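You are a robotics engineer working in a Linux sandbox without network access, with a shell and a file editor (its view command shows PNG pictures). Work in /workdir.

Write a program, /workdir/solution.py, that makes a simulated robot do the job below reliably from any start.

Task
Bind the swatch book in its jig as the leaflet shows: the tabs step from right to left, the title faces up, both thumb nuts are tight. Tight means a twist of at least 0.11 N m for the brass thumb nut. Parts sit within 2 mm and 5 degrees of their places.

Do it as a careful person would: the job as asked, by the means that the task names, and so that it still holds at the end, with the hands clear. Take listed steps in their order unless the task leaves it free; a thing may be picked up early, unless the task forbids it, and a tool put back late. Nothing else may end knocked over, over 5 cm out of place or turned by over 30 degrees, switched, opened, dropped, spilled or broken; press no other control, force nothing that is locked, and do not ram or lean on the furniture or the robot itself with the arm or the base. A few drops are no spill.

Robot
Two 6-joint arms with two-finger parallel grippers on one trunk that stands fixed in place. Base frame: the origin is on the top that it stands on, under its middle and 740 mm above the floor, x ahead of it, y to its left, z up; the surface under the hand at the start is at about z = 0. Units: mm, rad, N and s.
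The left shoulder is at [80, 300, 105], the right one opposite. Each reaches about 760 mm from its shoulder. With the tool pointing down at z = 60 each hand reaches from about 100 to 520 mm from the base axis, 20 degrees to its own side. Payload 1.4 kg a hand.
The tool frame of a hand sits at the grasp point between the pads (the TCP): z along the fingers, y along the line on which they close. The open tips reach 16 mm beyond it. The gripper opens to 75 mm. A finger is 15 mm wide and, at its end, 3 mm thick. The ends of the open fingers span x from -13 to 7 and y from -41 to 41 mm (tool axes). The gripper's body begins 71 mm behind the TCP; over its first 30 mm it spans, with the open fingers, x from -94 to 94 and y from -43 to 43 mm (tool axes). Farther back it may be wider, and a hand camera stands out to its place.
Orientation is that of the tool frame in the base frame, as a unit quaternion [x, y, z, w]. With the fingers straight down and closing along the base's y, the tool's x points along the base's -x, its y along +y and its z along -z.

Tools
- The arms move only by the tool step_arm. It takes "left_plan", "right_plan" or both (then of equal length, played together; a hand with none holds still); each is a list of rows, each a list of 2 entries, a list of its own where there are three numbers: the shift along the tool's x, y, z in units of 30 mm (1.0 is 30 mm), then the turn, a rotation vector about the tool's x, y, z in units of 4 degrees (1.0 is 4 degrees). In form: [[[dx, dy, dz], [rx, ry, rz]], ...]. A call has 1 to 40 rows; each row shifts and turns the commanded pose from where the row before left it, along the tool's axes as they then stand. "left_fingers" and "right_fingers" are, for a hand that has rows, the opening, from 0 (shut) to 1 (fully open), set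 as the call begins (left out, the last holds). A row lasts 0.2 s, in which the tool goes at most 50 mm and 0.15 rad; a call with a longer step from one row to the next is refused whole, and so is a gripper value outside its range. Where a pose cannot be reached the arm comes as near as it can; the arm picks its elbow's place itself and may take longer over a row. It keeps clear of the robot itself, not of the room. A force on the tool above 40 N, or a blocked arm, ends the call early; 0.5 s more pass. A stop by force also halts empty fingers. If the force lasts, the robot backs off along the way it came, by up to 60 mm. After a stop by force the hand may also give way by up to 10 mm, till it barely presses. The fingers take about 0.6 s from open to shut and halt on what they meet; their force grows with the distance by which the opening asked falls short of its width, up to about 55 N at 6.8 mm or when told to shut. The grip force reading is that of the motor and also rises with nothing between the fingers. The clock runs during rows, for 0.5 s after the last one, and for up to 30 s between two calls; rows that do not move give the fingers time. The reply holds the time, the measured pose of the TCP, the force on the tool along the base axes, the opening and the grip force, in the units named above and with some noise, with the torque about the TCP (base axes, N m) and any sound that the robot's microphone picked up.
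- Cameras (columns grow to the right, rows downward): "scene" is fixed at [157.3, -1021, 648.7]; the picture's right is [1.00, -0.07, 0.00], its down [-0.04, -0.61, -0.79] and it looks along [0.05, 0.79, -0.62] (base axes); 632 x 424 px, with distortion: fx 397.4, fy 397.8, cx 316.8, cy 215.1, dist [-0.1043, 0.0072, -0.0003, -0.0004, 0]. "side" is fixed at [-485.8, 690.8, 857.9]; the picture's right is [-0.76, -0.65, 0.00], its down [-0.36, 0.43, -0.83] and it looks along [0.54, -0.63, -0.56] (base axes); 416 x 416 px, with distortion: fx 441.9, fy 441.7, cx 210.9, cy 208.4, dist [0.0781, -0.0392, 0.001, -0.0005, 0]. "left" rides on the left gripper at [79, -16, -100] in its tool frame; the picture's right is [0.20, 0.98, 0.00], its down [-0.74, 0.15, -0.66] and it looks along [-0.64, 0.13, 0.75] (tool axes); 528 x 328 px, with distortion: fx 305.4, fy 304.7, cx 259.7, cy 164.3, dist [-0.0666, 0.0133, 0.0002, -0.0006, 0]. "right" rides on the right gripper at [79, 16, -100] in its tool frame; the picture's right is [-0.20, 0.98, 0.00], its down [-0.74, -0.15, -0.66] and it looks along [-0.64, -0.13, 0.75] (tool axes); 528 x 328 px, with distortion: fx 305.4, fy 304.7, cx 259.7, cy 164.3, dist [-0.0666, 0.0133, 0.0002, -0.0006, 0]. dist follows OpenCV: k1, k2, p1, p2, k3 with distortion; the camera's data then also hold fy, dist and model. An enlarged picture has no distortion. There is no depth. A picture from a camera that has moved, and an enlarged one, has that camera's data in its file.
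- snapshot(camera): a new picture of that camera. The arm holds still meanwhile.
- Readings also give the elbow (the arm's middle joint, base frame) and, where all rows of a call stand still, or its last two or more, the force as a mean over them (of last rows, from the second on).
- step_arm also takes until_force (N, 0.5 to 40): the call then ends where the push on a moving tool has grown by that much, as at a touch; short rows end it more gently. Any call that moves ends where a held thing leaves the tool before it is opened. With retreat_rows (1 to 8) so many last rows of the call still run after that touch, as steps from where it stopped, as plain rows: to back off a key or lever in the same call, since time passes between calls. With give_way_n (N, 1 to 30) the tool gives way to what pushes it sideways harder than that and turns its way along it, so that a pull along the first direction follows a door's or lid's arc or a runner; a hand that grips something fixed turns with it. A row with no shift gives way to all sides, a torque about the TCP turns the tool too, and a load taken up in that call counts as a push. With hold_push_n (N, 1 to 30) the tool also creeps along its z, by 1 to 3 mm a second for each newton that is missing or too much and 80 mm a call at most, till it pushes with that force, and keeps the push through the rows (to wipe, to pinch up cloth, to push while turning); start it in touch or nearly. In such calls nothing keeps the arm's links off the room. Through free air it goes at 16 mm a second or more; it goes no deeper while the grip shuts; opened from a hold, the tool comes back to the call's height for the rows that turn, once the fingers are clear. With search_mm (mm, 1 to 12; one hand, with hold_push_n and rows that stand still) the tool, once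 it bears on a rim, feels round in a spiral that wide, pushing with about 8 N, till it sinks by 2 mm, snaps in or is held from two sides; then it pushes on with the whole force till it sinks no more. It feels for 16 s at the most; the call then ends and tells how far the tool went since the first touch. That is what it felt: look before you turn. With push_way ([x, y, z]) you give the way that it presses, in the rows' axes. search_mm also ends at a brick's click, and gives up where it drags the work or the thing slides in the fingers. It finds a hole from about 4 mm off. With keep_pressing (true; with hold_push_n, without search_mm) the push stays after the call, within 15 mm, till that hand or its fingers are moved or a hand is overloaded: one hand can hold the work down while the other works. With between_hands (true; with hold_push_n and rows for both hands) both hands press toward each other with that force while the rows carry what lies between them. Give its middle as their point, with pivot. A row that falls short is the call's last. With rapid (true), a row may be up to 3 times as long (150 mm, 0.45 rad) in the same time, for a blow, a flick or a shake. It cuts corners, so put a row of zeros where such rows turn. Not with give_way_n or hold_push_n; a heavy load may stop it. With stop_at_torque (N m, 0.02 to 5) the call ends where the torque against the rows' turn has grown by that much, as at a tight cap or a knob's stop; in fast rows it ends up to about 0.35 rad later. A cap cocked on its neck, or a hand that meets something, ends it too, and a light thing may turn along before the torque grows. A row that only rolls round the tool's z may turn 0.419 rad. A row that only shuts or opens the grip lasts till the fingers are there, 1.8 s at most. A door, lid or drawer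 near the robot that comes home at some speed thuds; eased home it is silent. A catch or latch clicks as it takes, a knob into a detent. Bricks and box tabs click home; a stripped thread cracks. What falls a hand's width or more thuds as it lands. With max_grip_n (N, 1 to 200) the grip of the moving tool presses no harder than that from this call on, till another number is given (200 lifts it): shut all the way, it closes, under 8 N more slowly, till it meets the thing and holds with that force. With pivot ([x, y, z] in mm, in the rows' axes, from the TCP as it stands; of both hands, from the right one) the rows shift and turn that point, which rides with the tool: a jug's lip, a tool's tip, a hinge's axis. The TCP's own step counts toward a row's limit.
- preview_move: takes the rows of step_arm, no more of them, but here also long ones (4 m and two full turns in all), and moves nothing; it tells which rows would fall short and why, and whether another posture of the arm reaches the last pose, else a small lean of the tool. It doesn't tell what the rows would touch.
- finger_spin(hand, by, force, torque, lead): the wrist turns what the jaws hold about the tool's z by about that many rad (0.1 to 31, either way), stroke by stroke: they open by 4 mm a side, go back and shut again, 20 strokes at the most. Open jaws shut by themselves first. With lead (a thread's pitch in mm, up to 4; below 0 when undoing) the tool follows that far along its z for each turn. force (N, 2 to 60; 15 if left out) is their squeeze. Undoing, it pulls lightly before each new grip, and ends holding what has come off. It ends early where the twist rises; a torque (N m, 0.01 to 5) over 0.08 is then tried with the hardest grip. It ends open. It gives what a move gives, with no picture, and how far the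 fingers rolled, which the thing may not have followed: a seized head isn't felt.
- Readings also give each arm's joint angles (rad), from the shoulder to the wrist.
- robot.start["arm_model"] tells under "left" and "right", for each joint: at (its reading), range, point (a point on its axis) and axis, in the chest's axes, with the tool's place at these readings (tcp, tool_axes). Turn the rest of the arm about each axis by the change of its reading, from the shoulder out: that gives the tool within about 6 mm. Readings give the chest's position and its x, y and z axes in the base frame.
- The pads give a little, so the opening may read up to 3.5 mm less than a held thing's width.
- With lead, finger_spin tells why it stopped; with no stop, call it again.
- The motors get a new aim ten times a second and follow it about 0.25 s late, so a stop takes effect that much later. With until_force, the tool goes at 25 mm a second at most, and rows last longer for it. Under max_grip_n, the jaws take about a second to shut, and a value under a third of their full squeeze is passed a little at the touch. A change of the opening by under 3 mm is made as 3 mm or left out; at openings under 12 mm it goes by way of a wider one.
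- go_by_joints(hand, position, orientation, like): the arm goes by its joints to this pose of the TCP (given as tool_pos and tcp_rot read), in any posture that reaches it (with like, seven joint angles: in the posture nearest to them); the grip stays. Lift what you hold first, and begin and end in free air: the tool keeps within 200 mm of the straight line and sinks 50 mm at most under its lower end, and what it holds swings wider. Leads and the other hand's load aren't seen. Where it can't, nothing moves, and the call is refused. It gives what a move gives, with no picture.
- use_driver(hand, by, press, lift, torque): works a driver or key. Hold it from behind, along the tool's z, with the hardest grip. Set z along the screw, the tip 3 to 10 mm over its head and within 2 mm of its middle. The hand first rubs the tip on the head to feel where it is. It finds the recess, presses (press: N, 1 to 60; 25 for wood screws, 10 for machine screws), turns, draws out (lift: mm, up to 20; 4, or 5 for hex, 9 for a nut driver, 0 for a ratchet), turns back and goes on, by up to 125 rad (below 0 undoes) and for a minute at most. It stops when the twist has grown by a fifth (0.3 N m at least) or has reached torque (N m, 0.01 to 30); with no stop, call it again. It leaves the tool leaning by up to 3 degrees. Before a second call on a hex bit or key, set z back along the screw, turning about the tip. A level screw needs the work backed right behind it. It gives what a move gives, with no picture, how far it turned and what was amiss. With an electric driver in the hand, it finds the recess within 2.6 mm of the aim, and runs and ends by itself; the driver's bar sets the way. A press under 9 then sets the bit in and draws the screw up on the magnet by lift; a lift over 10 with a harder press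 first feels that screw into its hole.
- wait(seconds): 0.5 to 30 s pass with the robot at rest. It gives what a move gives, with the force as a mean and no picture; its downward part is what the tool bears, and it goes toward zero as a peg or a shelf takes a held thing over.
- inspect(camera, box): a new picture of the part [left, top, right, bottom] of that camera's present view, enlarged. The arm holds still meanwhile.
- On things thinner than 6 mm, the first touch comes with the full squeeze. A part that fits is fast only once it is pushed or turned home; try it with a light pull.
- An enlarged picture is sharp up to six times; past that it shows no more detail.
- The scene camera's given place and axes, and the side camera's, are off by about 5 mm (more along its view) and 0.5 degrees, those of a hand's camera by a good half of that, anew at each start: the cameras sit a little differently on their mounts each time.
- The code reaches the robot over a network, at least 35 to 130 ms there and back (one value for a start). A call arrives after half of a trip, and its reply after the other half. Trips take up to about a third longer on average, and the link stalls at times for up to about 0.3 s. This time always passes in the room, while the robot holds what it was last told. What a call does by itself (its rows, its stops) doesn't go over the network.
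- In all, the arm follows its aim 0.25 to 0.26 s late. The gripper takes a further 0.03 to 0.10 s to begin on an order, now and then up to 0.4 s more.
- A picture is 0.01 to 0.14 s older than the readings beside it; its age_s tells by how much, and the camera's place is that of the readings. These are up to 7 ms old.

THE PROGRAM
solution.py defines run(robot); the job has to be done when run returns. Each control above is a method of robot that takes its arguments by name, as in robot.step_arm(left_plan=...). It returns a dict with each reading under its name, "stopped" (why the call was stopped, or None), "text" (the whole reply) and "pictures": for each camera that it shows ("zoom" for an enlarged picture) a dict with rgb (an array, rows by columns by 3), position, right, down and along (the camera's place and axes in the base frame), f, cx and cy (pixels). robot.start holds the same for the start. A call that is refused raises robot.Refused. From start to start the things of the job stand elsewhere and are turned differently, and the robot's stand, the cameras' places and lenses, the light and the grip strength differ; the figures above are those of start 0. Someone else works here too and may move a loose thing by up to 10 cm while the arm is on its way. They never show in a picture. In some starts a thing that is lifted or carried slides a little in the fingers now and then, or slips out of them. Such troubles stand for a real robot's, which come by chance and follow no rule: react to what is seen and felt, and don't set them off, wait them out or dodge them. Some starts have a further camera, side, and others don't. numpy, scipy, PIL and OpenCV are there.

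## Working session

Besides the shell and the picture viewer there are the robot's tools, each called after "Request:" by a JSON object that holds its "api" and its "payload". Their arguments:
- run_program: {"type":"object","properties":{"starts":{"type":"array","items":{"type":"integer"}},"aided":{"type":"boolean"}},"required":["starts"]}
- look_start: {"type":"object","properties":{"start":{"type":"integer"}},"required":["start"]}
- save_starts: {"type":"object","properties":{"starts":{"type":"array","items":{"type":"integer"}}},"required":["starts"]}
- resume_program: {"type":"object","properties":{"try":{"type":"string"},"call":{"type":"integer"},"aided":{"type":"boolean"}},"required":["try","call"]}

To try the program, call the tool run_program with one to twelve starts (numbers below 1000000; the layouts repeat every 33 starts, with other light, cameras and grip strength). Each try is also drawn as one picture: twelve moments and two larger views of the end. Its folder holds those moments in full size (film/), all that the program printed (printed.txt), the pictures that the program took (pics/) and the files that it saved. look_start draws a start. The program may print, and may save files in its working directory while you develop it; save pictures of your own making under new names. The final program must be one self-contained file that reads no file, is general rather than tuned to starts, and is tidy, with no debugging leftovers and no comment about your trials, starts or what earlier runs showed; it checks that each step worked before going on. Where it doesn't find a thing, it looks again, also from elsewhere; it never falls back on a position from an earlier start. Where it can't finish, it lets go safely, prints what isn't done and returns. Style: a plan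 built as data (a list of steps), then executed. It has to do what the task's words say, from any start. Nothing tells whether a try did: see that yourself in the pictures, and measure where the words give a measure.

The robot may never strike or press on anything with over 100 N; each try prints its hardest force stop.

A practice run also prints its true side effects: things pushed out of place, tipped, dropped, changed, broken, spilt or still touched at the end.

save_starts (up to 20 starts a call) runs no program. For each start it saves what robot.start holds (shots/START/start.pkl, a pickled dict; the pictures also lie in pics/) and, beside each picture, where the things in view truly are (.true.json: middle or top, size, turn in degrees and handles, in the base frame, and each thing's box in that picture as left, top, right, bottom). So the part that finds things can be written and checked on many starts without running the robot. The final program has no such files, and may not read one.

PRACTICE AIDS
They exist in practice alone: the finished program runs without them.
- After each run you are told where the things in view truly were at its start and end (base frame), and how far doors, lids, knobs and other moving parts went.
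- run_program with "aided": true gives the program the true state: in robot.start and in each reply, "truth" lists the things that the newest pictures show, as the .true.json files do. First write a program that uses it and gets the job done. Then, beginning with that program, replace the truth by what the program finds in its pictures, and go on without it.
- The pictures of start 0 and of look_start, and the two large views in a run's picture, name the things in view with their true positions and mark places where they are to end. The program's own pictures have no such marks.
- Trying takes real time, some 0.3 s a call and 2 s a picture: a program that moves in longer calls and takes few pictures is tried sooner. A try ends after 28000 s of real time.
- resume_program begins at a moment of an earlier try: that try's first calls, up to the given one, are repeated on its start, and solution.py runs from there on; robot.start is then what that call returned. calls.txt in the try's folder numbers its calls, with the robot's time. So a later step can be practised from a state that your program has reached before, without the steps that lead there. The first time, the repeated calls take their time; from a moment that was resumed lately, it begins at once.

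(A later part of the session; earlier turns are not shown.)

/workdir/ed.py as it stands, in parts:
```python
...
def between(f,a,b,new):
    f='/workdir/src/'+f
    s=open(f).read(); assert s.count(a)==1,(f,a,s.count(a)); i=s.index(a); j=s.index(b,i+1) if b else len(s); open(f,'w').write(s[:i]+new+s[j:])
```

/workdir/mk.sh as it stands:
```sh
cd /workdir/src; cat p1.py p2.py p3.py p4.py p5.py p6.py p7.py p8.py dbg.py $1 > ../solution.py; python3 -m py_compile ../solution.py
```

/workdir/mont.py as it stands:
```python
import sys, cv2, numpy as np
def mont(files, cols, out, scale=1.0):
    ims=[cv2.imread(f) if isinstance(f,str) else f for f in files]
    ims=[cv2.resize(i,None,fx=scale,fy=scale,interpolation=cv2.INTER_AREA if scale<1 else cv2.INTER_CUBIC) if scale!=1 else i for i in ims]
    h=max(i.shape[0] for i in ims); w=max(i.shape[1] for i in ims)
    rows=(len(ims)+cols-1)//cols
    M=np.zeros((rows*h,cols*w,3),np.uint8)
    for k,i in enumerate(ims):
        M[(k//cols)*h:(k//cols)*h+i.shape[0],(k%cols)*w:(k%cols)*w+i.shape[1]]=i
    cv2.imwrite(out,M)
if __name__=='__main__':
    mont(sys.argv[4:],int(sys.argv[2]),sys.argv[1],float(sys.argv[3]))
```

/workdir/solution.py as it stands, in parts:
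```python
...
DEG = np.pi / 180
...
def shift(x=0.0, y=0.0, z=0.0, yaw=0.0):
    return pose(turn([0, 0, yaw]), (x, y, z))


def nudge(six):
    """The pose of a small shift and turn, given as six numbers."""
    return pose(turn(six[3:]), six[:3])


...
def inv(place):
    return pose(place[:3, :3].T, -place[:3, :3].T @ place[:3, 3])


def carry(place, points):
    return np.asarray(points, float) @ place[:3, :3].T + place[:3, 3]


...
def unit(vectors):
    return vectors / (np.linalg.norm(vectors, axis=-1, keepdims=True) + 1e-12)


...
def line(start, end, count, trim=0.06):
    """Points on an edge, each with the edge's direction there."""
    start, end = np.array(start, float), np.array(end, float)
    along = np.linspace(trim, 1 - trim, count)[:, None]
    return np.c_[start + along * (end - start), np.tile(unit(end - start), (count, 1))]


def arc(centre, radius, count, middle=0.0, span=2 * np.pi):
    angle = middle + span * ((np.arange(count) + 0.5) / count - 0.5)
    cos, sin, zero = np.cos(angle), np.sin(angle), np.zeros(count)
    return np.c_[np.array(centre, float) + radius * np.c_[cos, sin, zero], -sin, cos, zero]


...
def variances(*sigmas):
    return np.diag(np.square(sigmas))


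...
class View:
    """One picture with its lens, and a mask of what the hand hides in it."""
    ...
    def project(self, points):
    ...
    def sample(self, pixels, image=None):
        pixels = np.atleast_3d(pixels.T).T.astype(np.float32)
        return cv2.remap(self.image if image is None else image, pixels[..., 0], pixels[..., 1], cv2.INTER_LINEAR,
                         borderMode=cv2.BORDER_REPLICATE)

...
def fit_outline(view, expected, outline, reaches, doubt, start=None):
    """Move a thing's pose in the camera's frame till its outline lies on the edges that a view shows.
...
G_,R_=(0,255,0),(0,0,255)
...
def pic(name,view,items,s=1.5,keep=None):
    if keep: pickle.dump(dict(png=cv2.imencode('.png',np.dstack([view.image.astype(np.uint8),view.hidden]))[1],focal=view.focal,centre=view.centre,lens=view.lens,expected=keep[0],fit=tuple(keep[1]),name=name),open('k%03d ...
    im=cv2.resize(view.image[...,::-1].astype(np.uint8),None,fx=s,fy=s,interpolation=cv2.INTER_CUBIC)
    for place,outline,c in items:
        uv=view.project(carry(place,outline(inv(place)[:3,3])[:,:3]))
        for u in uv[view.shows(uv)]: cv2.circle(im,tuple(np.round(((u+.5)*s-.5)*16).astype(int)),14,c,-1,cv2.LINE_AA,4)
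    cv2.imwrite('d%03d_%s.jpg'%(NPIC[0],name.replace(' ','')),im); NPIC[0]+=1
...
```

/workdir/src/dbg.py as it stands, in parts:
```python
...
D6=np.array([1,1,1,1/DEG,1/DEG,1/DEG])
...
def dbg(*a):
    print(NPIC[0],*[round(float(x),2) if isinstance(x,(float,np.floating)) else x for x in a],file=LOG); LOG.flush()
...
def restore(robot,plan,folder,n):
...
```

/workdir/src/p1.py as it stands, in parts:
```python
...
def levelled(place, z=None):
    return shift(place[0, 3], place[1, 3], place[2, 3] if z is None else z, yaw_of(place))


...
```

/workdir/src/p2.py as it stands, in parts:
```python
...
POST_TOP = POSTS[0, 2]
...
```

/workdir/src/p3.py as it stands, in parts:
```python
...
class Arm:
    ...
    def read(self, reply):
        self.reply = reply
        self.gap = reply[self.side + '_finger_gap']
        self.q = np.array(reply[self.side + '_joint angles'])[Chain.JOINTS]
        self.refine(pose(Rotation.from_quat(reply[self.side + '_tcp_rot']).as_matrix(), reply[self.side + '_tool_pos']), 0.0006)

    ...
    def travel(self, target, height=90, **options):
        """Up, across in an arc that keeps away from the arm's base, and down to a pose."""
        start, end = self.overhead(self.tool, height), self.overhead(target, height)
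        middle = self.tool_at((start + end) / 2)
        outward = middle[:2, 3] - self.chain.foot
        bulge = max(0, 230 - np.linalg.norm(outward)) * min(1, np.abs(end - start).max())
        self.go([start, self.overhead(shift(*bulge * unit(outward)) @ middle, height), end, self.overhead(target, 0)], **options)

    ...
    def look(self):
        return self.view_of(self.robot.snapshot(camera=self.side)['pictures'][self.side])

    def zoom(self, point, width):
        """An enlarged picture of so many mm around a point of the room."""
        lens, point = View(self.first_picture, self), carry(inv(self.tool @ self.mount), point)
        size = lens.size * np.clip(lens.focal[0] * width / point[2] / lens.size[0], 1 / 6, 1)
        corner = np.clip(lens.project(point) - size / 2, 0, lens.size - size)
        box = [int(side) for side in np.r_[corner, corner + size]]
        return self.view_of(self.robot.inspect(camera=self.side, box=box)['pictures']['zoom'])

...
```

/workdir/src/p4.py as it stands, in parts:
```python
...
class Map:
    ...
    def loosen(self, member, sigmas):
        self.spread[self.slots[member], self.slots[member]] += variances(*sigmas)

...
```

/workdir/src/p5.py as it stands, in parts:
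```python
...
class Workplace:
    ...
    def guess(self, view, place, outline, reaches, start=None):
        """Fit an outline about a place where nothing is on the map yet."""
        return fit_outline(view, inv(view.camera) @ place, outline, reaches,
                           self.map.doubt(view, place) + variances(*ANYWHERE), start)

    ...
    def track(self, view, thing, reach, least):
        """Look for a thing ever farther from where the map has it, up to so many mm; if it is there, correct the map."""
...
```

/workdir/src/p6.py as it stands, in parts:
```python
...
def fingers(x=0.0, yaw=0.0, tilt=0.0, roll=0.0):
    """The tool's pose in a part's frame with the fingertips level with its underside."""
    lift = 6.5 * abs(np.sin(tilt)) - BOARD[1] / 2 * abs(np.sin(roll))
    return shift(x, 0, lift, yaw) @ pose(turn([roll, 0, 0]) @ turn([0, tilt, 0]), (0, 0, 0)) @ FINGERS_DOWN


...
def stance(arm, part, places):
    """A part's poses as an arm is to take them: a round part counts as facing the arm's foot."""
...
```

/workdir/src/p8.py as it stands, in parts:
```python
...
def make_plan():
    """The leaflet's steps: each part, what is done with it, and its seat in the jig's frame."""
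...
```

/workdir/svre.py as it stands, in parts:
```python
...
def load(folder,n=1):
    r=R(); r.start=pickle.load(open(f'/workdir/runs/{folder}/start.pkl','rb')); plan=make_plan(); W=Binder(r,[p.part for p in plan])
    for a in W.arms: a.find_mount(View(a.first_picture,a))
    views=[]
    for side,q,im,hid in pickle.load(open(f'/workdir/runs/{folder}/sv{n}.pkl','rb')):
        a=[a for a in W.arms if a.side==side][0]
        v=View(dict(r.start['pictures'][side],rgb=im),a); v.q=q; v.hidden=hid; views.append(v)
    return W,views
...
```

Request:
{"api": "resume_program", "payload": {"try": "038_start33", "call": 511, "aided": true}}

```text
start 33: the program ran to its end; ended at 1003 s after 25 calls; force stops 0; side effects: swatch nut1 is still touched; picture: runs/040_start33/film.png
truly, at the start (base frame, mm): black swatch board middle [169.0, -523.0, 14.0], turned -177.0 degrees; purple swatch board middle [241.0, 141.0, 14.0], turned 169.0 degrees; blue swatch board middle [349.0, -447.0, 14.0], turned 2.0 degrees; teal swatch board middle [415.0, 94.0, 14.0], turned -10.0 degrees; green swatch board middle [169.0, -437.0, 14.0], turned -179.0 degrees; yellow swatch board middle [257.0, 226.0, 14.0], turned 171.0 degrees; orange swatch board middle [350.0, -533.0, 14.0], turned -1.0 degrees; red swatch board middle [221.0, 45.0, 14.0], turned -13.0 degrees; white swatch board middle [171.0, -621.0, 14.0], turned 0.0 degrees; brown front cover middle [433.0, 184.0, 14.0], turned -13.0 degrees; silver washer middle [350.0, 25.0, 14.0], turned -101.0 degrees; silver washer middle [301.0, -613.0, 14.0], turned -89.0 degrees; brass thumb nut middle [517.0, -100.0, 6.0], turned -174.0 degrees; brass thumb nut middle [510.0, -355.0, 6.0], turned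 -109.0 degrees; back cover middle [264.0, -220.0, 30.0], turned -90.0 degrees; slatted rest middle [328.0, 118.0, 6.0], turned -101.0 degrees
truly, at the end (base frame, mm): black swatch board middle [263.0, -220.0, 12.0], turned -90.0 degrees; purple swatch board middle [264.0, -220.0, 15.0], turned -90.0 degrees; blue swatch board middle [263.0, -220.0, 18.0], turned -90.0 degrees; teal swatch board middle [264.0, -219.0, 21.0], turned -90.0 degrees; green swatch board middle [263.0, -220.0, 24.0], turned -90.0 degrees; yellow swatch board middle [264.0, -219.0, 27.0], turned -90.0 degrees; orange swatch board middle [264.0, -219.0, 30.0], turned -90.0 degrees; red swatch board middle [264.0, -219.0, 33.0], turned -90.0 degrees; white swatch board middle [264.0, -219.0, 36.0], turned -90.0 degrees; brown front cover middle [269.0, -220.0, 39.0], turned -90.0 degrees; silver washer middle [280.0, -259.0, 42.0], turned -138.0 degrees; silver washer middle [279.0, -180.0, 42.0], turned -10.0 degrees; brass thumb nut middle [517.0, -100.0, 6.0], turned -174.0 degrees; brass thumb nut middle [277.0, -180.0, 70.0], turned -75.0 degrees; back cover middle [264.0, -220.0, 30.0], turned -90.0 degrees; green furniture middle [220.0, 675.0, 6.0], turned -2.0 degrees
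```

```bash
cd /workdir; cut -c1-300 runs/040_start33/log.txt; ls runs/040_start33
```

```text
0 grip x1 yaw0 tilt2 roll-0 [ 1.62 -0.28 18.56]
0   track top of the stack [-0.04 -0.21  0.18 -0.06 -0.02  0.05] 0.97 129 s0 sd [0.74 0.89 0.61] [0.07 0.17 0.13] 1 True
1 EST [ 0.05  1.04 -5.14  0.3  -0.45  0.08] [ 294.03 -180.91   60.36]
1 TRUTH (0, 0) [('back ', (264.0, -220.0, 30.0), 0, (8.0, 51.0)), ('brass', (279.0, -181.0, 66.0), 2, (60.0, 73.0))]
1   track top of the stack [-0.43  0.11 -0.07 -0.02  0.12  0.05] 0.98 124 s1 sd [0.79 0.87 0.59] [0.08 0.17 0.15] 1 True
2 EST [ 0.15 -0.5  -0.07  8.01 -0.06 -0.22] [ 293.24 -179.59   65.43]
2 TRUTH (8, 0) [('back ', (264.0, -220.0, 30.0), 0, (8.0, 51.0)), ('brass', (278.0, -179.0, 71.0), 8, (63.0, 79.0))]
2   track top of the stack [ 0.16 -0.66 -0.12 -0.13 -0.07  0.02] 0.98 128 s0 sd [0.98 1.21 0.8 ] [0.08 0.15 0.14] 1 True
3 EST [-0.93  1.01 -0.21 -7.67  0.14 -0.39] [ 294.88 -180.44   65.29]
3 TRUTH (-8, 0) [('back ', (264.0, -220.0, 30.0), 0, (8.0, 51.0)), ('brass', (280.0, -181.0, 71.0), 8, (64.0, 79.0))]
3   track top of the stack [-0.14  0.99  0.64  0.14  0.05 -0.11] 0.97 130 s2 sd [0.77 0.91 0.66] [0.07 0.14 0.12] 1 True
4 EST [ 2.57  0.13 -2.83 -0.13  7.23  0.3 ] [ 291.37 -181.26   62.67]
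4 TRUTH (0, 8) [('back ', (264.0, -220.0, 30.0), 0, (8.0, 51.0)), ('brass', (276.0, -182.0, 68.0), 10, (60.0, 76.0))]
4   track top of the stack [ 0.86 -1.41 -0.67 -0.29 -0.16  0.14] 0.98 124 s3 sd [1.   1.17 0.82] [0.08 0.13 0.16] 1 True
5 EST [-3.88  0.56  3.79 -0.2  -6.75 -0.11] [ 297.3  -178.69   69.29]
5 TRUTH (0, -8) [('back ', (264.0, -220.0, 30.0), 0, (8.0, 51.0)), ('brass', (283.0, -178.0, 75.0), 4, (69.0, 82.0))]
5   track top of the stack [-0.64  0.83  0.27  0.15  0.11 -0.05] 0.97 130 s1 sd [0.76 0.9  0.61] [0.07 0.13 0.13] 1 True
6 EST [ 1.19 -0.6  -1.72 -0.02 -0.76  0.36] [ 292.26 -179.98   63.78]
6 TRUTH (0, 0) [('back ', (264.0, -220.0, 30.0), 0, (8.0, 51.0)), ('brass', (277.0, -180.0, 70.0), 2, (63.0, 76.0))]
calls.txt
d000_topofthestack.jpg
d001_topofthestack.jpg
d002_topofthestack.jpg
d003_topofthestack.jpg
d004_topofthestack.jpg
d005_topofthestack.jpg
d006_hold.jpg
film
film.png
k000.pkl
k001.pkl
k002.pkl
k003.pkl
k004.pkl
k005.pkl
k006.pkl
log.txt
pics
printed.txt
solution.py
start.pkl
```

View /workdir/runs/040_start33/d006_hold.jpg

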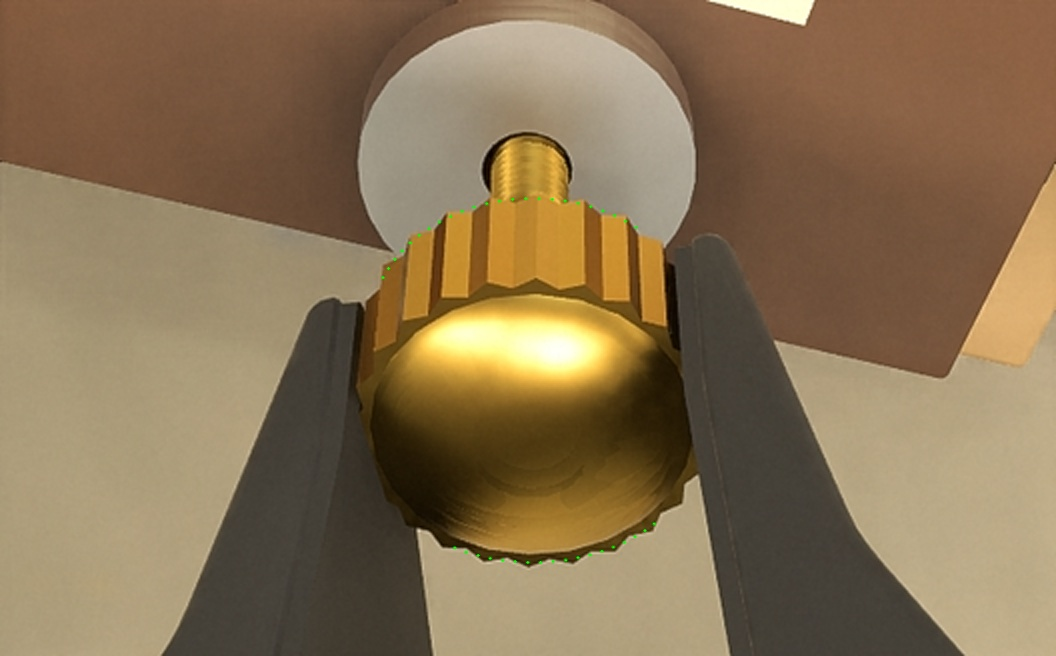

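```bash
cd /workdir; tail -3 runs/038_start33/calls.txt; cat > src/e27.py <<'EOF'
def run(robot):
    plan=make_plan(); start=robot.start; W=restore(robot,plan,'038_start33',511)
    A=W.arm; A.read(start); A.command=None; W.part=None; out=[]
    for k in (12,13):
        nut,_,seat=plan[k]
        for yaw in (0,-0.9,-1.8,0.9,1.8):
            A.travel(stance(A,nut,levelled(W.posts.place@seat,POST_TOP+14))@fingers(yaw=yaw),gap=60,height=70)
            v=A.look(); W.map.loosen(A,[.005]*6+[2,2,2]); W.track(v,W.top,16,.7)
            fit=W.guess(v,W.top.place,W.top.outline,(2,1,.7,.7))
            z=A.zoom((W.posts.place@seat)[:3,3],62)
            dbg(k,yaw,fit.share,fit.count,np.sqrt(np.diag(fit.spread))*D6)
            out.append((k,yaw,fit.place@seat,fit.spread,dict(rgb=z.image.astype(np.uint8),hidden=z.hidden,f=z.focal[0],fy=z.focal[1],cx=z.centre[0],cy=z.centre[1])))
    pickle.dump(out,open('nutcal.pkl','wb'))
EOF
sh mk.sh e27.py
```

```text
587 1073.5 s snapshot
588 1073.6 s snapshot
589 1073.7 s inspect
```

Request:
{"api": "resume_program", "payload": {"try": "038_start33", "call": 589}}

```text
start 33: the program ran to its end; ended at 1120 s after 31 calls; force stops 0; side effects: none; picture: runs/041_start33/film.png
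truly, at the start (base frame, mm): black swatch board middle [169.0, -523.0, 14.0], turned -177.0 degrees; purple swatch board middle [241.0, 141.0, 14.0], turned 169.0 degrees; blue swatch board middle [349.0, -447.0, 14.0], turned 2.0 degrees; teal swatch board middle [415.0, 94.0, 14.0], turned -10.0 degrees; green swatch board middle [169.0, -437.0, 14.0], turned -179.0 degrees; yellow swatch board middle [257.0, 226.0, 14.0], turned 171.0 degrees; orange swatch board middle [350.0, -533.0, 14.0], turned -1.0 degrees; red swatch board middle [221.0, 45.0, 14.0], turned -13.0 degrees; white swatch board middle [171.0, -621.0, 14.0], turned 0.0 degrees; brown front cover middle [433.0, 184.0, 14.0], turned -13.0 degrees; silver washer middle [350.0, 25.0, 14.0], turned -101.0 degrees; silver washer middle [301.0, -613.0, 14.0], turned -89.0 degrees; brass thumb nut middle [517.0, -100.0, 6.0], turned -174.0 degrees; brass thumb nut middle [510.0, -355.0, 6.0], turned -109.0 degrees; back cover middle [264.0, -220.0, 30.0], turned -90.0 degrees; slatted rest middle [328.0, 118.0, 6.0], turned -101.0 degrees
truly, at the end (base frame, mm): black swatch board middle [264.0, -220.0, 12.0], turned -90.0 degrees; purple swatch board middle [264.0, -220.0, 15.0], turned -90.0 degrees; blue swatch board middle [264.0, -220.0, 18.0], turned -90.0 degrees; teal swatch board middle [264.0, -220.0, 21.0], turned -90.0 degrees; green swatch board middle [264.0, -220.0, 24.0], turned -90.0 degrees; yellow swatch board middle [264.0, -220.0, 27.0], turned -90.0 degrees; orange swatch board middle [264.0, -221.0, 30.0], turned -90.0 degrees; red swatch board middle [264.0, -221.0, 33.0], turned -90.0 degrees; white swatch board middle [264.0, -220.0, 36.0], turned -90.0 degrees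; brown front cover middle [270.0, -220.0, 39.0], turned -90.0 degrees; silver washer middle [280.0, -260.0, 42.0], turned -141.0 degrees; silver washer middle [280.0, -180.0, 42.0], turned -8.0 degrees; brass thumb nut middle [517.0, -100.0, 6.0], turned -174.0 degrees; brass thumb nut middle [280.0, -180.0, 55.0], turned -78.0 degrees; back cover middle [264.0, -220.0, 30.0], turned -90.0 degrees; slatted rest middle [247.0, -535.0, 6.0], turned -80.0 degrees
```

```bash
cd /workdir; cut -c1-300 runs/041_start33/log.txt; cat runs/041_start33/printed.txt
```

```text
0   track top of the stack [-0.03  0.64 -0.2  -0.07 -0.05  0.13] 0.96 135 s0 sd [2.86 3.19 2.5 ] [0.09 0.19 0.16] 1 True
1 12 0 0.96 135 [0.09 0.22 0.17 0.25 0.26 0.13]
1   track top of the stack [ 1.88  0.37  1.16 -0.16 -0.25 -0.37] 0.92 120 s1 sd [3.09 3.69 2.75] [0.2  0.29 0.29] 1 True
2 12 -0.9 0.94 122 [0.26 0.46 0.38 0.51 0.27 0.11]
2   track top of the stack [ 1.97 -0.27 -0.3  -0.01 -0.61 -0.07] 0.90 110 s2 sd [3.08 3.75 2.87] [0.25 0.28 0.28] 1 True
3 12 -1.8 0.9 110 [0.27 0.46 0.29 0.67 0.17 0.07]
3   track top of the stack [-5.37 -1.63 -1.24  0.1   0.54  0.47] 0.91 73 s4 sd [3.47 3.74 2.84] [0.35 0.34 0.45] 2 True
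4 12 0.9 0.93 74 [0.46 0.77 0.63 1.07 0.63 0.17]
4   track top of the stack [-0.21 -1.34 -0.04 -0.09  0.12  0.3 ] 0.97 96 s1 sd [3.41 3.5  2.86] [0.33 0.41 0.42] 1 True
5 12 1.8 0.97 96 [0.39 0.6  0.54 0.64 0.54 0.24]
5   track top of the stack [ 4.43  3.54 -0.05 -0.03 -0.22 -0.71] 0.94 137 s4 sd [3.46 4.17 2.9 ] [0.09 0.22 0.18] 2 True
6 13 0 0.93 136 [0.1  0.26 0.2  0.27 0.24 0.13]
6   track top of the stack [ 1.03 -0.16 -0.47 -0.   -0.21 -0.09] 0.94 83 s0 sd [2.95 3.82 2.77] [0.32 0.35 0.47] 1 True
7 13 -0.9 0.94 83 [0.46 0.68 0.72 0.81 0.49 0.17]
7   track top of the stack [ 2.34 -2.65 -0.59 -0.13 -0.22 -0.11] 0.98 90 s1 sd [2.99 3.86 2.93] [0.32 0.35 0.4 ] 2 True
8 13 -1.8 0.99 91 [0.35 0.52 0.5  0.65 0.6  0.21]
8   track top of the stack [-4.97  1.03 -0.01 -0.2   0.08  0.49] 0.94 74 s4 sd [3.31 3.98 2.92] [0.33 0.47 0.61] 2 True
9 13 0.9 0.96 73 [0.59 1.32 1.61 1.06 0.94 0.46]
9   track top of the stack [ 2.06 -1.52  2.36  0.42 -0.46  0.39] 0.92 136 s4 sd [3.14 3.72 2.98] [0.26 0.3  0.26] 1 True
10 13 1.8 0.93 138 [0.28 0.46 0.29 0.62 0.16 0.07]
```

```bash
cd /workdir; cat > nc.py <<'EOF'
import os,sys; os.chdir('/workdir/v'); sys.path.insert(0,'/workdir')
import solution as S; from solution import *
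D=pickle.load(open('/workdir/runs/041_start33/nutcal.pkl','rb'))
class A: q=None
def mk(r0,r1,h,rf):
    def o(eye):
        facing = np.arctan2(eye[1], eye[0]); flank = rf * unit(np.cross((0, 0, 1), eye))
        return np.vstack([arc((0, 0, 0), r0, 36, facing, 2.8), arc((0, 0, h), r1, 36, facing + np.pi, 2.8),
                      line(flank, flank + (0, 0, h), 6, 0.15), line(-flank, -flank + (0, 0, h), 6, 0.15)])
    return o
for par in [(9.65,9.65,9.6,9.95),(9.75,9.65,9.6,9.95),(9.75,9.75,9.6,9.95),(9.65,9.65,10,9.95),(9.75,9.75,10,9.95)]:
    print(par)
    for k,yaw,P,sp,p in D:
        v=View(p,A); v.hidden=p['hidden']
        if k==12: S.nut_outline=o=mk(*par); e=P@shift(z=4.5)
        elif par[0]==9.65 and par[2]==9.6: o=washer_outline; e=P@shift(z=-4)
        else: continue
        eye=inv(e)[:3,3]; e=e@shift(yaw=np.arctan2(eye[1],eye[0]))
        f=fit_outline(v,e,o,(2,1,.7,.5,.5),variances(3,3,3,.001,.001,.001)); g=fit_outline(v,e,o,(2,1,.7,.5,.5),variances(3,3,3,.001,.1,.001))
        print(k,yaw,f.change[:3],'%.2f'%f.share,g.change*D6,'%.2f'%g.share)
        if yaw==0: pic('c',v,[(f.place,o,G_)],s=2)
EOF
python3 nc.py
```

```text
(9.65, 9.65, 9.6, 9.95)
12 0 [-1.13  0.15  0.82] 0.96 [-0.76  0.15  1.04  0.   -3.67 -0.  ] 0.98
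12 -0.9 [-2.    0.46  0.15] 0.96 [-1.66  0.46  0.36 -0.   -2.9   0.  ] 0.98
12 -1.8 [-1.53 -0.73  1.52] 0.95 [-1.12 -0.73  1.73 -0.   -4.23 -0.  ] 0.98
12 0.9 [-1.07  0.55  0.51] 0.94 [-0.46  0.55  0.99 -0.   -4.07  0.  ] 0.96
12 1.8 [0.33 0.33 1.24] 0.96 [ 1.14  0.34  1.64  0.   -6.98  0.  ] 0.95
13 0 [0.47 0.27 1.14] 1.00 [ 0.24  0.27  0.84 -0.    0.47  0.  ] 1.00
13 -0.9 [-0.03  0.08  1.13] 0.95 [-0.04  0.08  1.13 -0.    0.01 -0.  ] 0.95
13 -1.8 [ 0.72 -0.52  1.89] 0.97 [ 0.69 -0.52  1.84 -0.    0.07 -0.  ] 0.98
13 0.9 [0.63 0.15 0.63] 0.95 [ 0.06  0.15 -0.12  0.01  1.14 -0.  ] 0.97
13 1.8 [ 0.13 -0.53 -1.41] 0.95 [-0.34 -0.54 -2.03 -0.01  0.94  0.  ] 0.97
(9.75, 9.65, 9.6, 9.95)
12 0 [-1.47  0.17  0.4 ] 0.95 [-1.1   0.16  0.62  0.   -3.63 -0.  ] 0.98
12 -0.9 [-2.35  0.46 -0.28] 0.96 [-1.97  0.46 -0.02 -0.   -3.05  0.  ] 0.98
12 -1.8 [-1.8  -0.74  1.22] 0.95 [-1.41 -0.73  1.36 -0.   -4.44 -0.  ] 0.98
12 0.9 [-1.41  0.54  0.11] 0.94 [-0.74  0.54  0.65 -0.   -4.25  0.  ] 0.96
12 1.8 [-0.01  0.34  0.84] 0.93 [ 0.74  0.35  1.47 -0.   -4.77  0.  ] 0.98
(9.75, 9.75, 9.6, 9.95)
12 0 [-1.81  0.16 -0.18] 0.89 [-1.42  0.16  0.07  0.   -3.56 -0.  ] 0.92
12 -0.9 [-2.73  0.48 -0.92] 0.94 [-2.3   0.46 -0.57 -0.   -2.82  0.  ] 0.96
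12 -1.8 [-2.07 -0.74  0.7 ] 0.94 [-1.67 -0.73  0.89 -0.   -4.34 -0.  ] 0.98
12 0.9 [-1.76  0.52 -0.48] 0.89 [-1.02  0.53  0.17 -0.   -4.08  0.  ] 0.99
12 1.8 [-0.31  0.36  0.33] 0.90 [ 0.5   0.36  1.04 -0.   -4.79  0.  ] 0.93
(9.65, 9.65, 10, 9.95)
12 0 [-1.84  0.13 -0.45] 0.87 [-1.24  0.13 -0.04  0.   -4.86  0.  ] 0.92
12 -0.9 [-2.61  0.49 -1.02] 0.92 [-2.3   0.5  -0.92 -0.   -3.83  0.  ] 0.95
12 -1.8 [-1.95 -0.74  0.69] 0.93 [-1.39 -0.75  0.9  -0.   -5.95 -0.  ] 0.99
12 0.9 [-1.8   0.53 -0.77] 0.90 [-0.85  0.57  0.04  0.   -5.56  0.  ] 0.99
12 1.8 [-0.25  0.36  0.15] 0.88 [  0.95   0.34   0.55  -0.   -10.93   0.  ] 0.94
(9.75, 9.75, 10, 9.95)
12 0 [-2.73  0.11 -1.73] 0.87 [-2.06  0.12 -1.19  0.   -4.36  0.  ] 0.87
12 -0.9 [-3.41  0.53 -2.17] 0.92 [-3.02  0.51 -1.95 -0.   -3.51 -0.  ] 0.94
12 -1.8 [-2.54 -0.75 -0.22] 0.89 [-1.94 -0.75  0.06 -0.   -6.06 -0.  ] 0.98
12 0.9 [-2.51  0.5  -1.8 ] 0.90 [-1.54  0.54 -0.94 -0.   -5.44  0.  ] 0.98
12 1.8 [-0.97  0.4  -0.88] 0.87 [-0.23  0.38 -0.34  0.   -5.56 -0.  ] 0.95
```

```bash
cd /workdir; ls v/d00*; python3 mont.py v/m.png 1 1 v/d000_c.jpg v/d001_c.jpg
```

```text
v/d000_c.jpg
v/d001_c.jpg
v/d002_c.jpg
v/d003_c.jpg
v/d004_c.jpg
v/d005_c.jpg
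```

View /workdir/v/m.png

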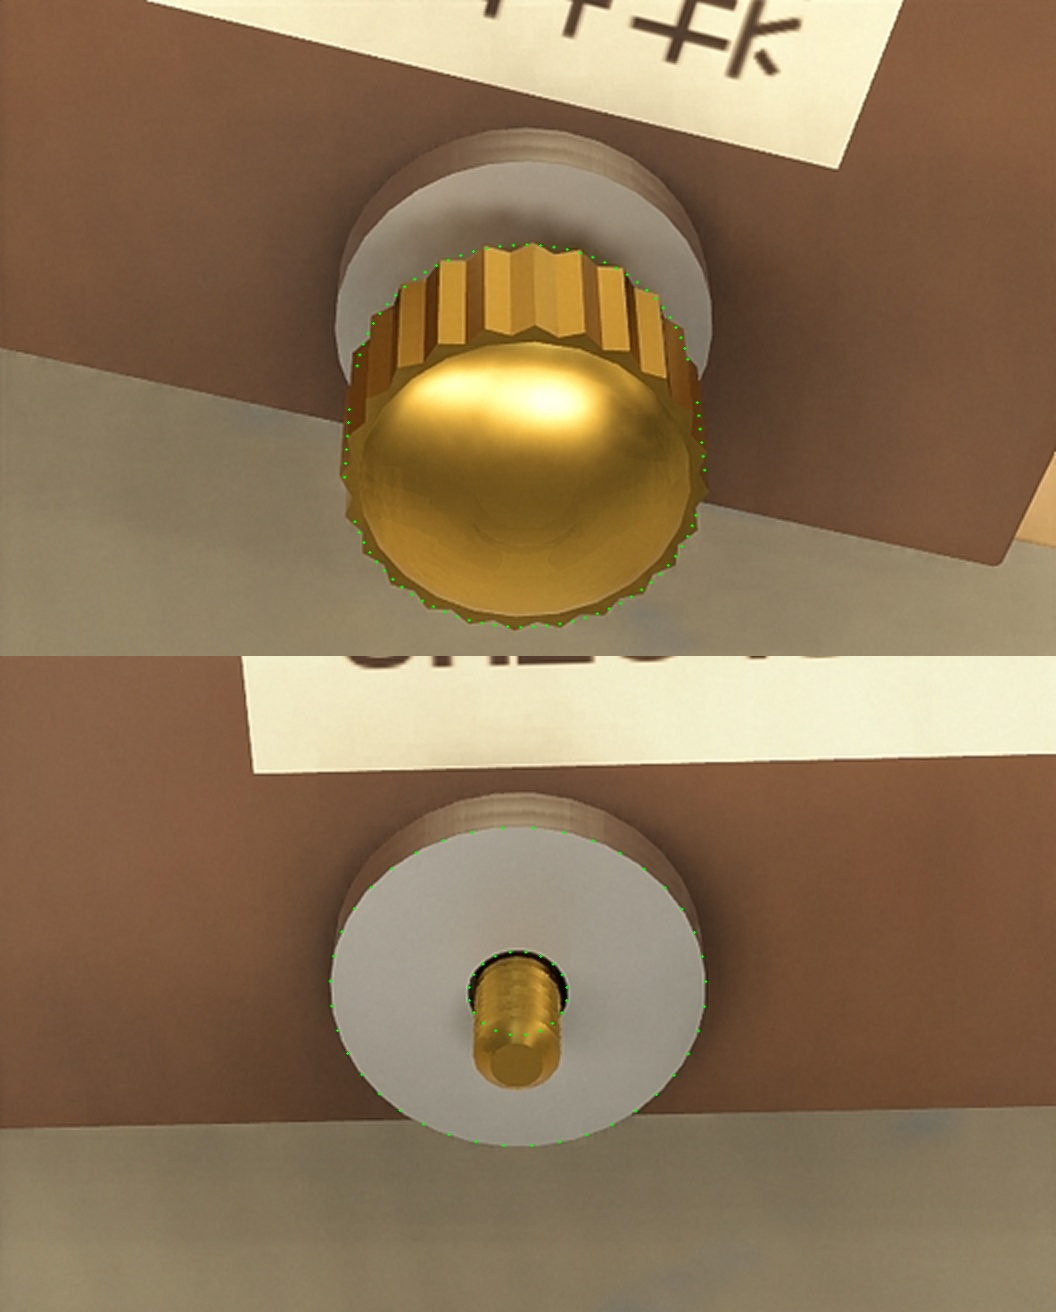

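```bash
cd /workdir; cat > nc2.py <<'EOF'
import os,sys; os.chdir('/workdir/v'); sys.path.insert(0,'/workdir')
import solution as S; from solution import *
D=pickle.load(open('/workdir/runs/041_start33/nutcal.pkl','rb'))
class A: q=None
def wo(eye):
    f=np.arctan2(eye[1], eye[0]); return arc((0,0,4),11,60,f,3.0)
def wb(eye):
    f=np.arctan2(eye[1], eye[0]); return arc((0,0,0),11,60,f,2.4)
ims=[]
for k,yaw,P,sp,p in D:
    v=View(p,A); v.hidden=p['hidden']
    eye=inv(P)[:3,3]; R=shift(yaw=np.arctan2(eye[1],eye[0])); e=P@R@shift(z=-4)
    f=fit_outline(v,e,wo,(2,1,.7,.5,.5),variances(3,3,3,.001,.001,.001))
    b=fit_outline(v,f.place,wb,(.7,.5,.5),variances(.001,.001,3,.001,.001,.001))
    if k==13:
        q=fit_outline(v,f.place@inv(R)@shift(-40,-16,-40.5),posts_outline,(1,.7,.5),variances(3,3,.001,.0001,.0001,.0001))
        print(k,yaw,f.change[:3],b.change[2],'post',R[:3,:3].T@q.change[:3],q.share); continue
    n=fit_outline(v,f.place@shift(z=8.5),nut_outline,(2,1,.7,.5,.5),variances(3,3,3,.001,.001,.001))
    print(k,yaw,f.change[:3],'%.2f'%b.change[2],n.change[:3])
    # unwrap the cylinder r=10 about the washer's axis
    a,z=np.meshgrid(np.linspace(-1.2,1.2,300),np.arange(14,-3,-.04))
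    pts=np.stack([10*np.cos(a),10*np.sin(a),z],-1)
    im=v.sample(v.project(carry(f.place@shift(z=8.5),pts))).astype(np.uint8)[...,::-1].copy()
    for zz in range(0,13,2): im[int((14-zz)/.04),::4]=(0,255,0) if zz else (0,0,255)
    ims.append(im)
cv2.imwrite('m.png',np.hstack(ims))
EOF
python3 nc2.py
```

```text
12 0 [0.25 0.04 0.96] 0.10 [-1.37  0.12 -0.12]
12 -0.9 [-0.69  0.62  0.27] 0.15 [-1.31 -0.15 -0.13]
12 -1.8 [-0.1  -0.39  2.22] -0.01 [-1.41 -0.33 -0.66]
12 0.9 [0.73 0.13 1.5 ] 0.02 [-1.77  0.41 -0.95]
12 1.8 [ 1.6  -0.02  2.07] 0.05 [-1.23  0.36 -0.76]
13 0 [0.22 0.28 0.66] 0.11868667919318909 post [-0.77  0.04  0.  ] 1.0
13 -0.9 [0.   0.11 1.24] 0.04171946857189823 post [-0.52 -0.38  0.  ] 1.0
13 -1.8 [ 0.6  -0.5   1.66] 0.05588478889430348 post [-0.08 -0.49  0.  ] 1.0
13 0.9 [-0.1   0.03 -0.71] 0.1483856828572243 post [-0.66  0.35  0.  ] 1.0
13 1.8 [-0.38 -0.47 -2.36] 0.24871107865823205 post [0.02 0.51 0.  ] 1.0
```

View /workdir/v/m.png

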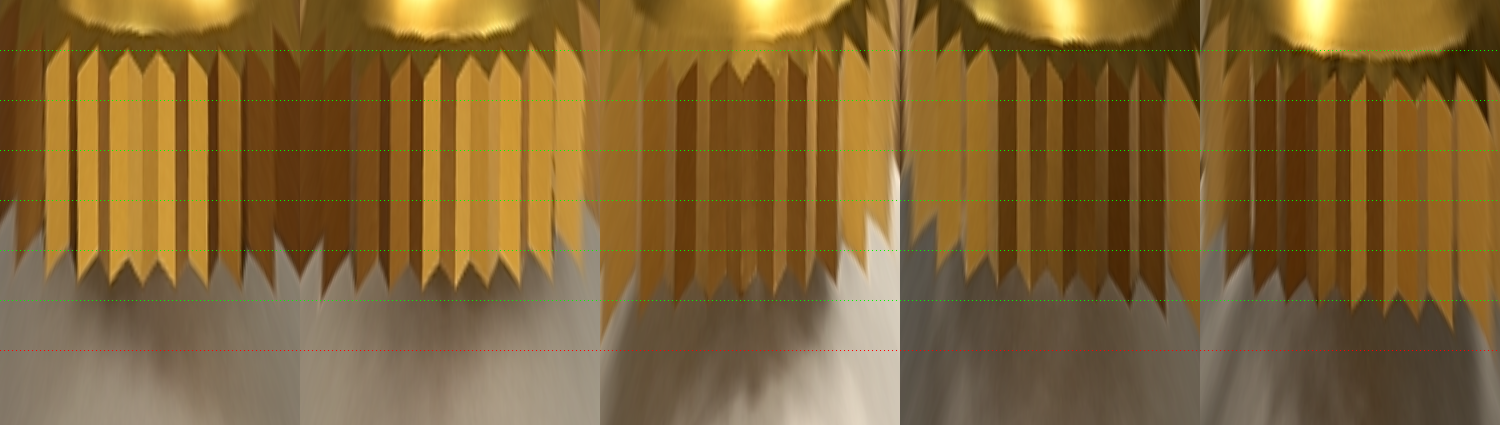

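```bash
cd /workdir; cat > nc3.py <<'EOF'
import os,sys; os.chdir('/workdir/v'); sys.path.insert(0,'/workdir')
import solution as S; from solution import *
D=pickle.load(open('/workdir/runs/041_start33/nutcal.pkl','rb'))
class A: q=None
def wo(eye):
    f=np.arctan2(eye[1], eye[0]); return arc((0,0,4),11.05,60,f,3.0)
def mk(r,rf,z0,z1):
    def o(eye):
        facing = np.arctan2(eye[1], eye[0]); flank = rf * unit(np.cross((0, 0, 1), eye))
        return np.vstack([arc((0, 0, z0), r, 36, facing, 2.8), arc((0, 0, z1), r, 36, facing + np.pi, 2.8)]+
                      [line(s+(0,0,z0), s + (0, 0, z1), 6, 0.15) for s in (flank,-flank)])
    return o
H=pickle.load(open('/workdir/runs/040_start33/k006.pkl','rb')); im=cv2.imdecode(H['png'],-1)
hv=View(dict(rgb=im[...,:3],f=H['focal'][0],fy=H['focal'][1],cx=H['centre'][0],cy=H['centre'][1]),A); hv.hidden=im[...,3].copy()
for par in [(9.65,9.95,2.4,10.8),(9.75,9.95,2.4,10.8),(9.8,9.95,2.4,10.8),(9.75,9.9,2.4,10.8),(9.75,9.95,1.8,10.2)]:
  print(par); S.nut_outline=o=mk(*par); R_=[]
  for k,yaw,P,sp,p in D[:5]:
    v=View(p,A); v.hidden=p['hidden']
    eye=inv(P)[:3,3]; R=shift(yaw=np.arctan2(eye[1],eye[0])); e=P@R@shift(z=-4)
    f=fit_outline(v,e,wo,(2,1,.7,.5,.5),variances(3,3,3,.001,.001,.001))
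    n=fit_outline(v,f.place@shift(z=8.5),o,(2,1,.7,.5,.5),variances(3,3,3,.001,.001,.001))
    g=fit_outline(v,f.place@shift(z=8.5),o,(2,1,.7,.5,.5),variances(3,3,3,.001,.1,.001))
    R_.append(np.r_[n.change[:3],n.share,g.change[[0,2]],g.change[4]/DEG,g.share,f.change[:3]])
  print(np.mean(R_,0))
  e=H['expected']@shift(z=6)@nudge([0,0,0,0,2.8*DEG,0])@shift(z=-6)
  for s in(.001,.06):
    g=fit_outline(hv,e,o,(2,1,.7,.5,.5),variances(3,1,3,.001,s,.001)); print('   held',g.change*D6,g.share)
EOF
python3 nc3.py
```

```text
(9.65, 9.95, 2.4, 10.8)
[0.79 0.08 1.04 0.99 0.76 1.01 0.12 0.98 0.02 0.07 0.86]
   held [ 1.91 -0.39  0.76  0.    0.    0.  ] 0.926829268292683
   held [ 1.72 -0.36  0.58  0.    0.66  0.  ] 0.9512195121951219
(9.75, 9.95, 2.4, 10.8)
[ 0.16  0.07  0.12  0.98  0.17  0.14 -0.02  0.98  0.02  0.07  0.86]
   held [ 1.29 -0.26 -0.09  0.    0.   -0.  ] 0.926829268292683
   held [ 1.16 -0.25 -0.23  0.    0.31 -0.  ] 0.925
(9.8, 9.95, 2.4, 10.8)
[-0.18  0.08 -0.38  0.97 -0.12 -0.3  -0.14  0.97  0.02  0.07  0.86]
   held [ 0.98 -0.19 -0.51  0.    0.    0.  ] 0.926829268292683
   held [ 0.93 -0.18 -0.56  0.    0.16  0.  ] 0.926829268292683
(9.75, 9.9, 2.4, 10.8)
[ 0.18  0.08  0.15  0.97  0.17  0.14 -0.01  0.97  0.02  0.07  0.86]
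   held [ 1.29 -0.26 -0.09  0.    0.   -0.  ] 0.926829268292683
   held [ 1.16 -0.25 -0.23  0.    0.31 -0.  ] 0.925
(9.75, 9.95, 1.8, 10.2)
[ 0.15  0.07  0.71  0.98  0.16  0.72 -0.03  0.98  0.02  0.07  0.86]
   held [ 1.28 -0.26  0.5   0.    0.    0.  ] 0.926829268292683
   held [ 1.14 -0.23  0.36  0.    0.5   0.  ] 0.9512195121951219
```

```bash
cd /workdir; for d in runs/031_* runs/034_*; do echo "$d routes $(grep -c ' route ' $d/log.txt)"; grep TROUBLE $d/log.txt | grep -E "left the|not where|show in the" | cut -c1-130 | head -8; done
```

```text
runs/031_start1 routes 8
runs/031_start11 routes 13
runs/031_start12 routes 6
runs/031_start2 routes 13
runs/031_start20 routes 0
runs/031_start27 routes 6
runs/031_start3 routes 14
runs/031_start31 routes 0
runs/031_start4 routes 11
runs/031_start5 routes 14
runs/031_start6 routes 11
18 TROUBLE blue board 0 the blue board is not where it was
runs/031_start9 routes 11
runs/034_start33 routes 23
133 TROUBLE first nut 1 the first nut is not where it was
137 TROUBLE first nut 3 the first nut is not where it was
139 TROUBLE first nut 4 the first nut is not where it was
202 TROUBLE second nut 0 the second nut is not where it was
runs/034_start35 routes 8
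21 TROUBLE black board 2 the black board is not where it was
runs/034_start37 routes 2
runs/034_start42 routes 9
runs/034_start44 routes 22
22 TROUBLE blue board 0 the blue board is not where it was
47 TROUBLE green board 0 the green board is not where it was
123 TROUBLE white board 0 the white board is not where it was
runs/034_start45 routes 19
runs/034_start49 routes 2
runs/034_start53 routes 17
runs/034_start54 routes 23
68 TROUBLE yellow board 0 the right arm was stopped: stopped in row 3 (right hand): the held thing left the tool; the commanded po
89 TROUBLE orange board 2 the orange board is not where it was
runs/034_start60 routes 18
runs/034_start62 routes 9
runs/034_start64 routes 8
```

```bash
cd /workdir; cp -r src src_bak4; cat ed.py; cat > /tmp/e.py <<'EOF'
from ed import *
between('p2.py','''    return np.vstack([arc((0, 0, 0), 9.65''','''def posts_outline''','''    low, high = np.outer(KNURL, (0, 0, 1))
    return np.vstack([arc(low, 9.75, 36, facing, 2.8), arc(high, 9.75, 36, facing + np.pi, 2.8)]
                     + [line(side + low, side + high, 6, 0.15) for side in (flank, -flank)])


''')
EOF

```

```text
def sub(f,a,b,n=1):
    f='/workdir/src/'+f
    s=open(f).read(); assert s.count(a)==n,(f,a,s.count(a)); open(f,'w').write(s.replace(a,b))
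def between(f,a,b,new):
    f='/workdir/src/'+f
    s=open(f).read(); assert s.count(a)==1,(f,a,s.count(a)); i=s.index(a); j=s.index(b,i+1) if b else len(s); open(f,'w').write(s[:i]+new+s[j:])
```

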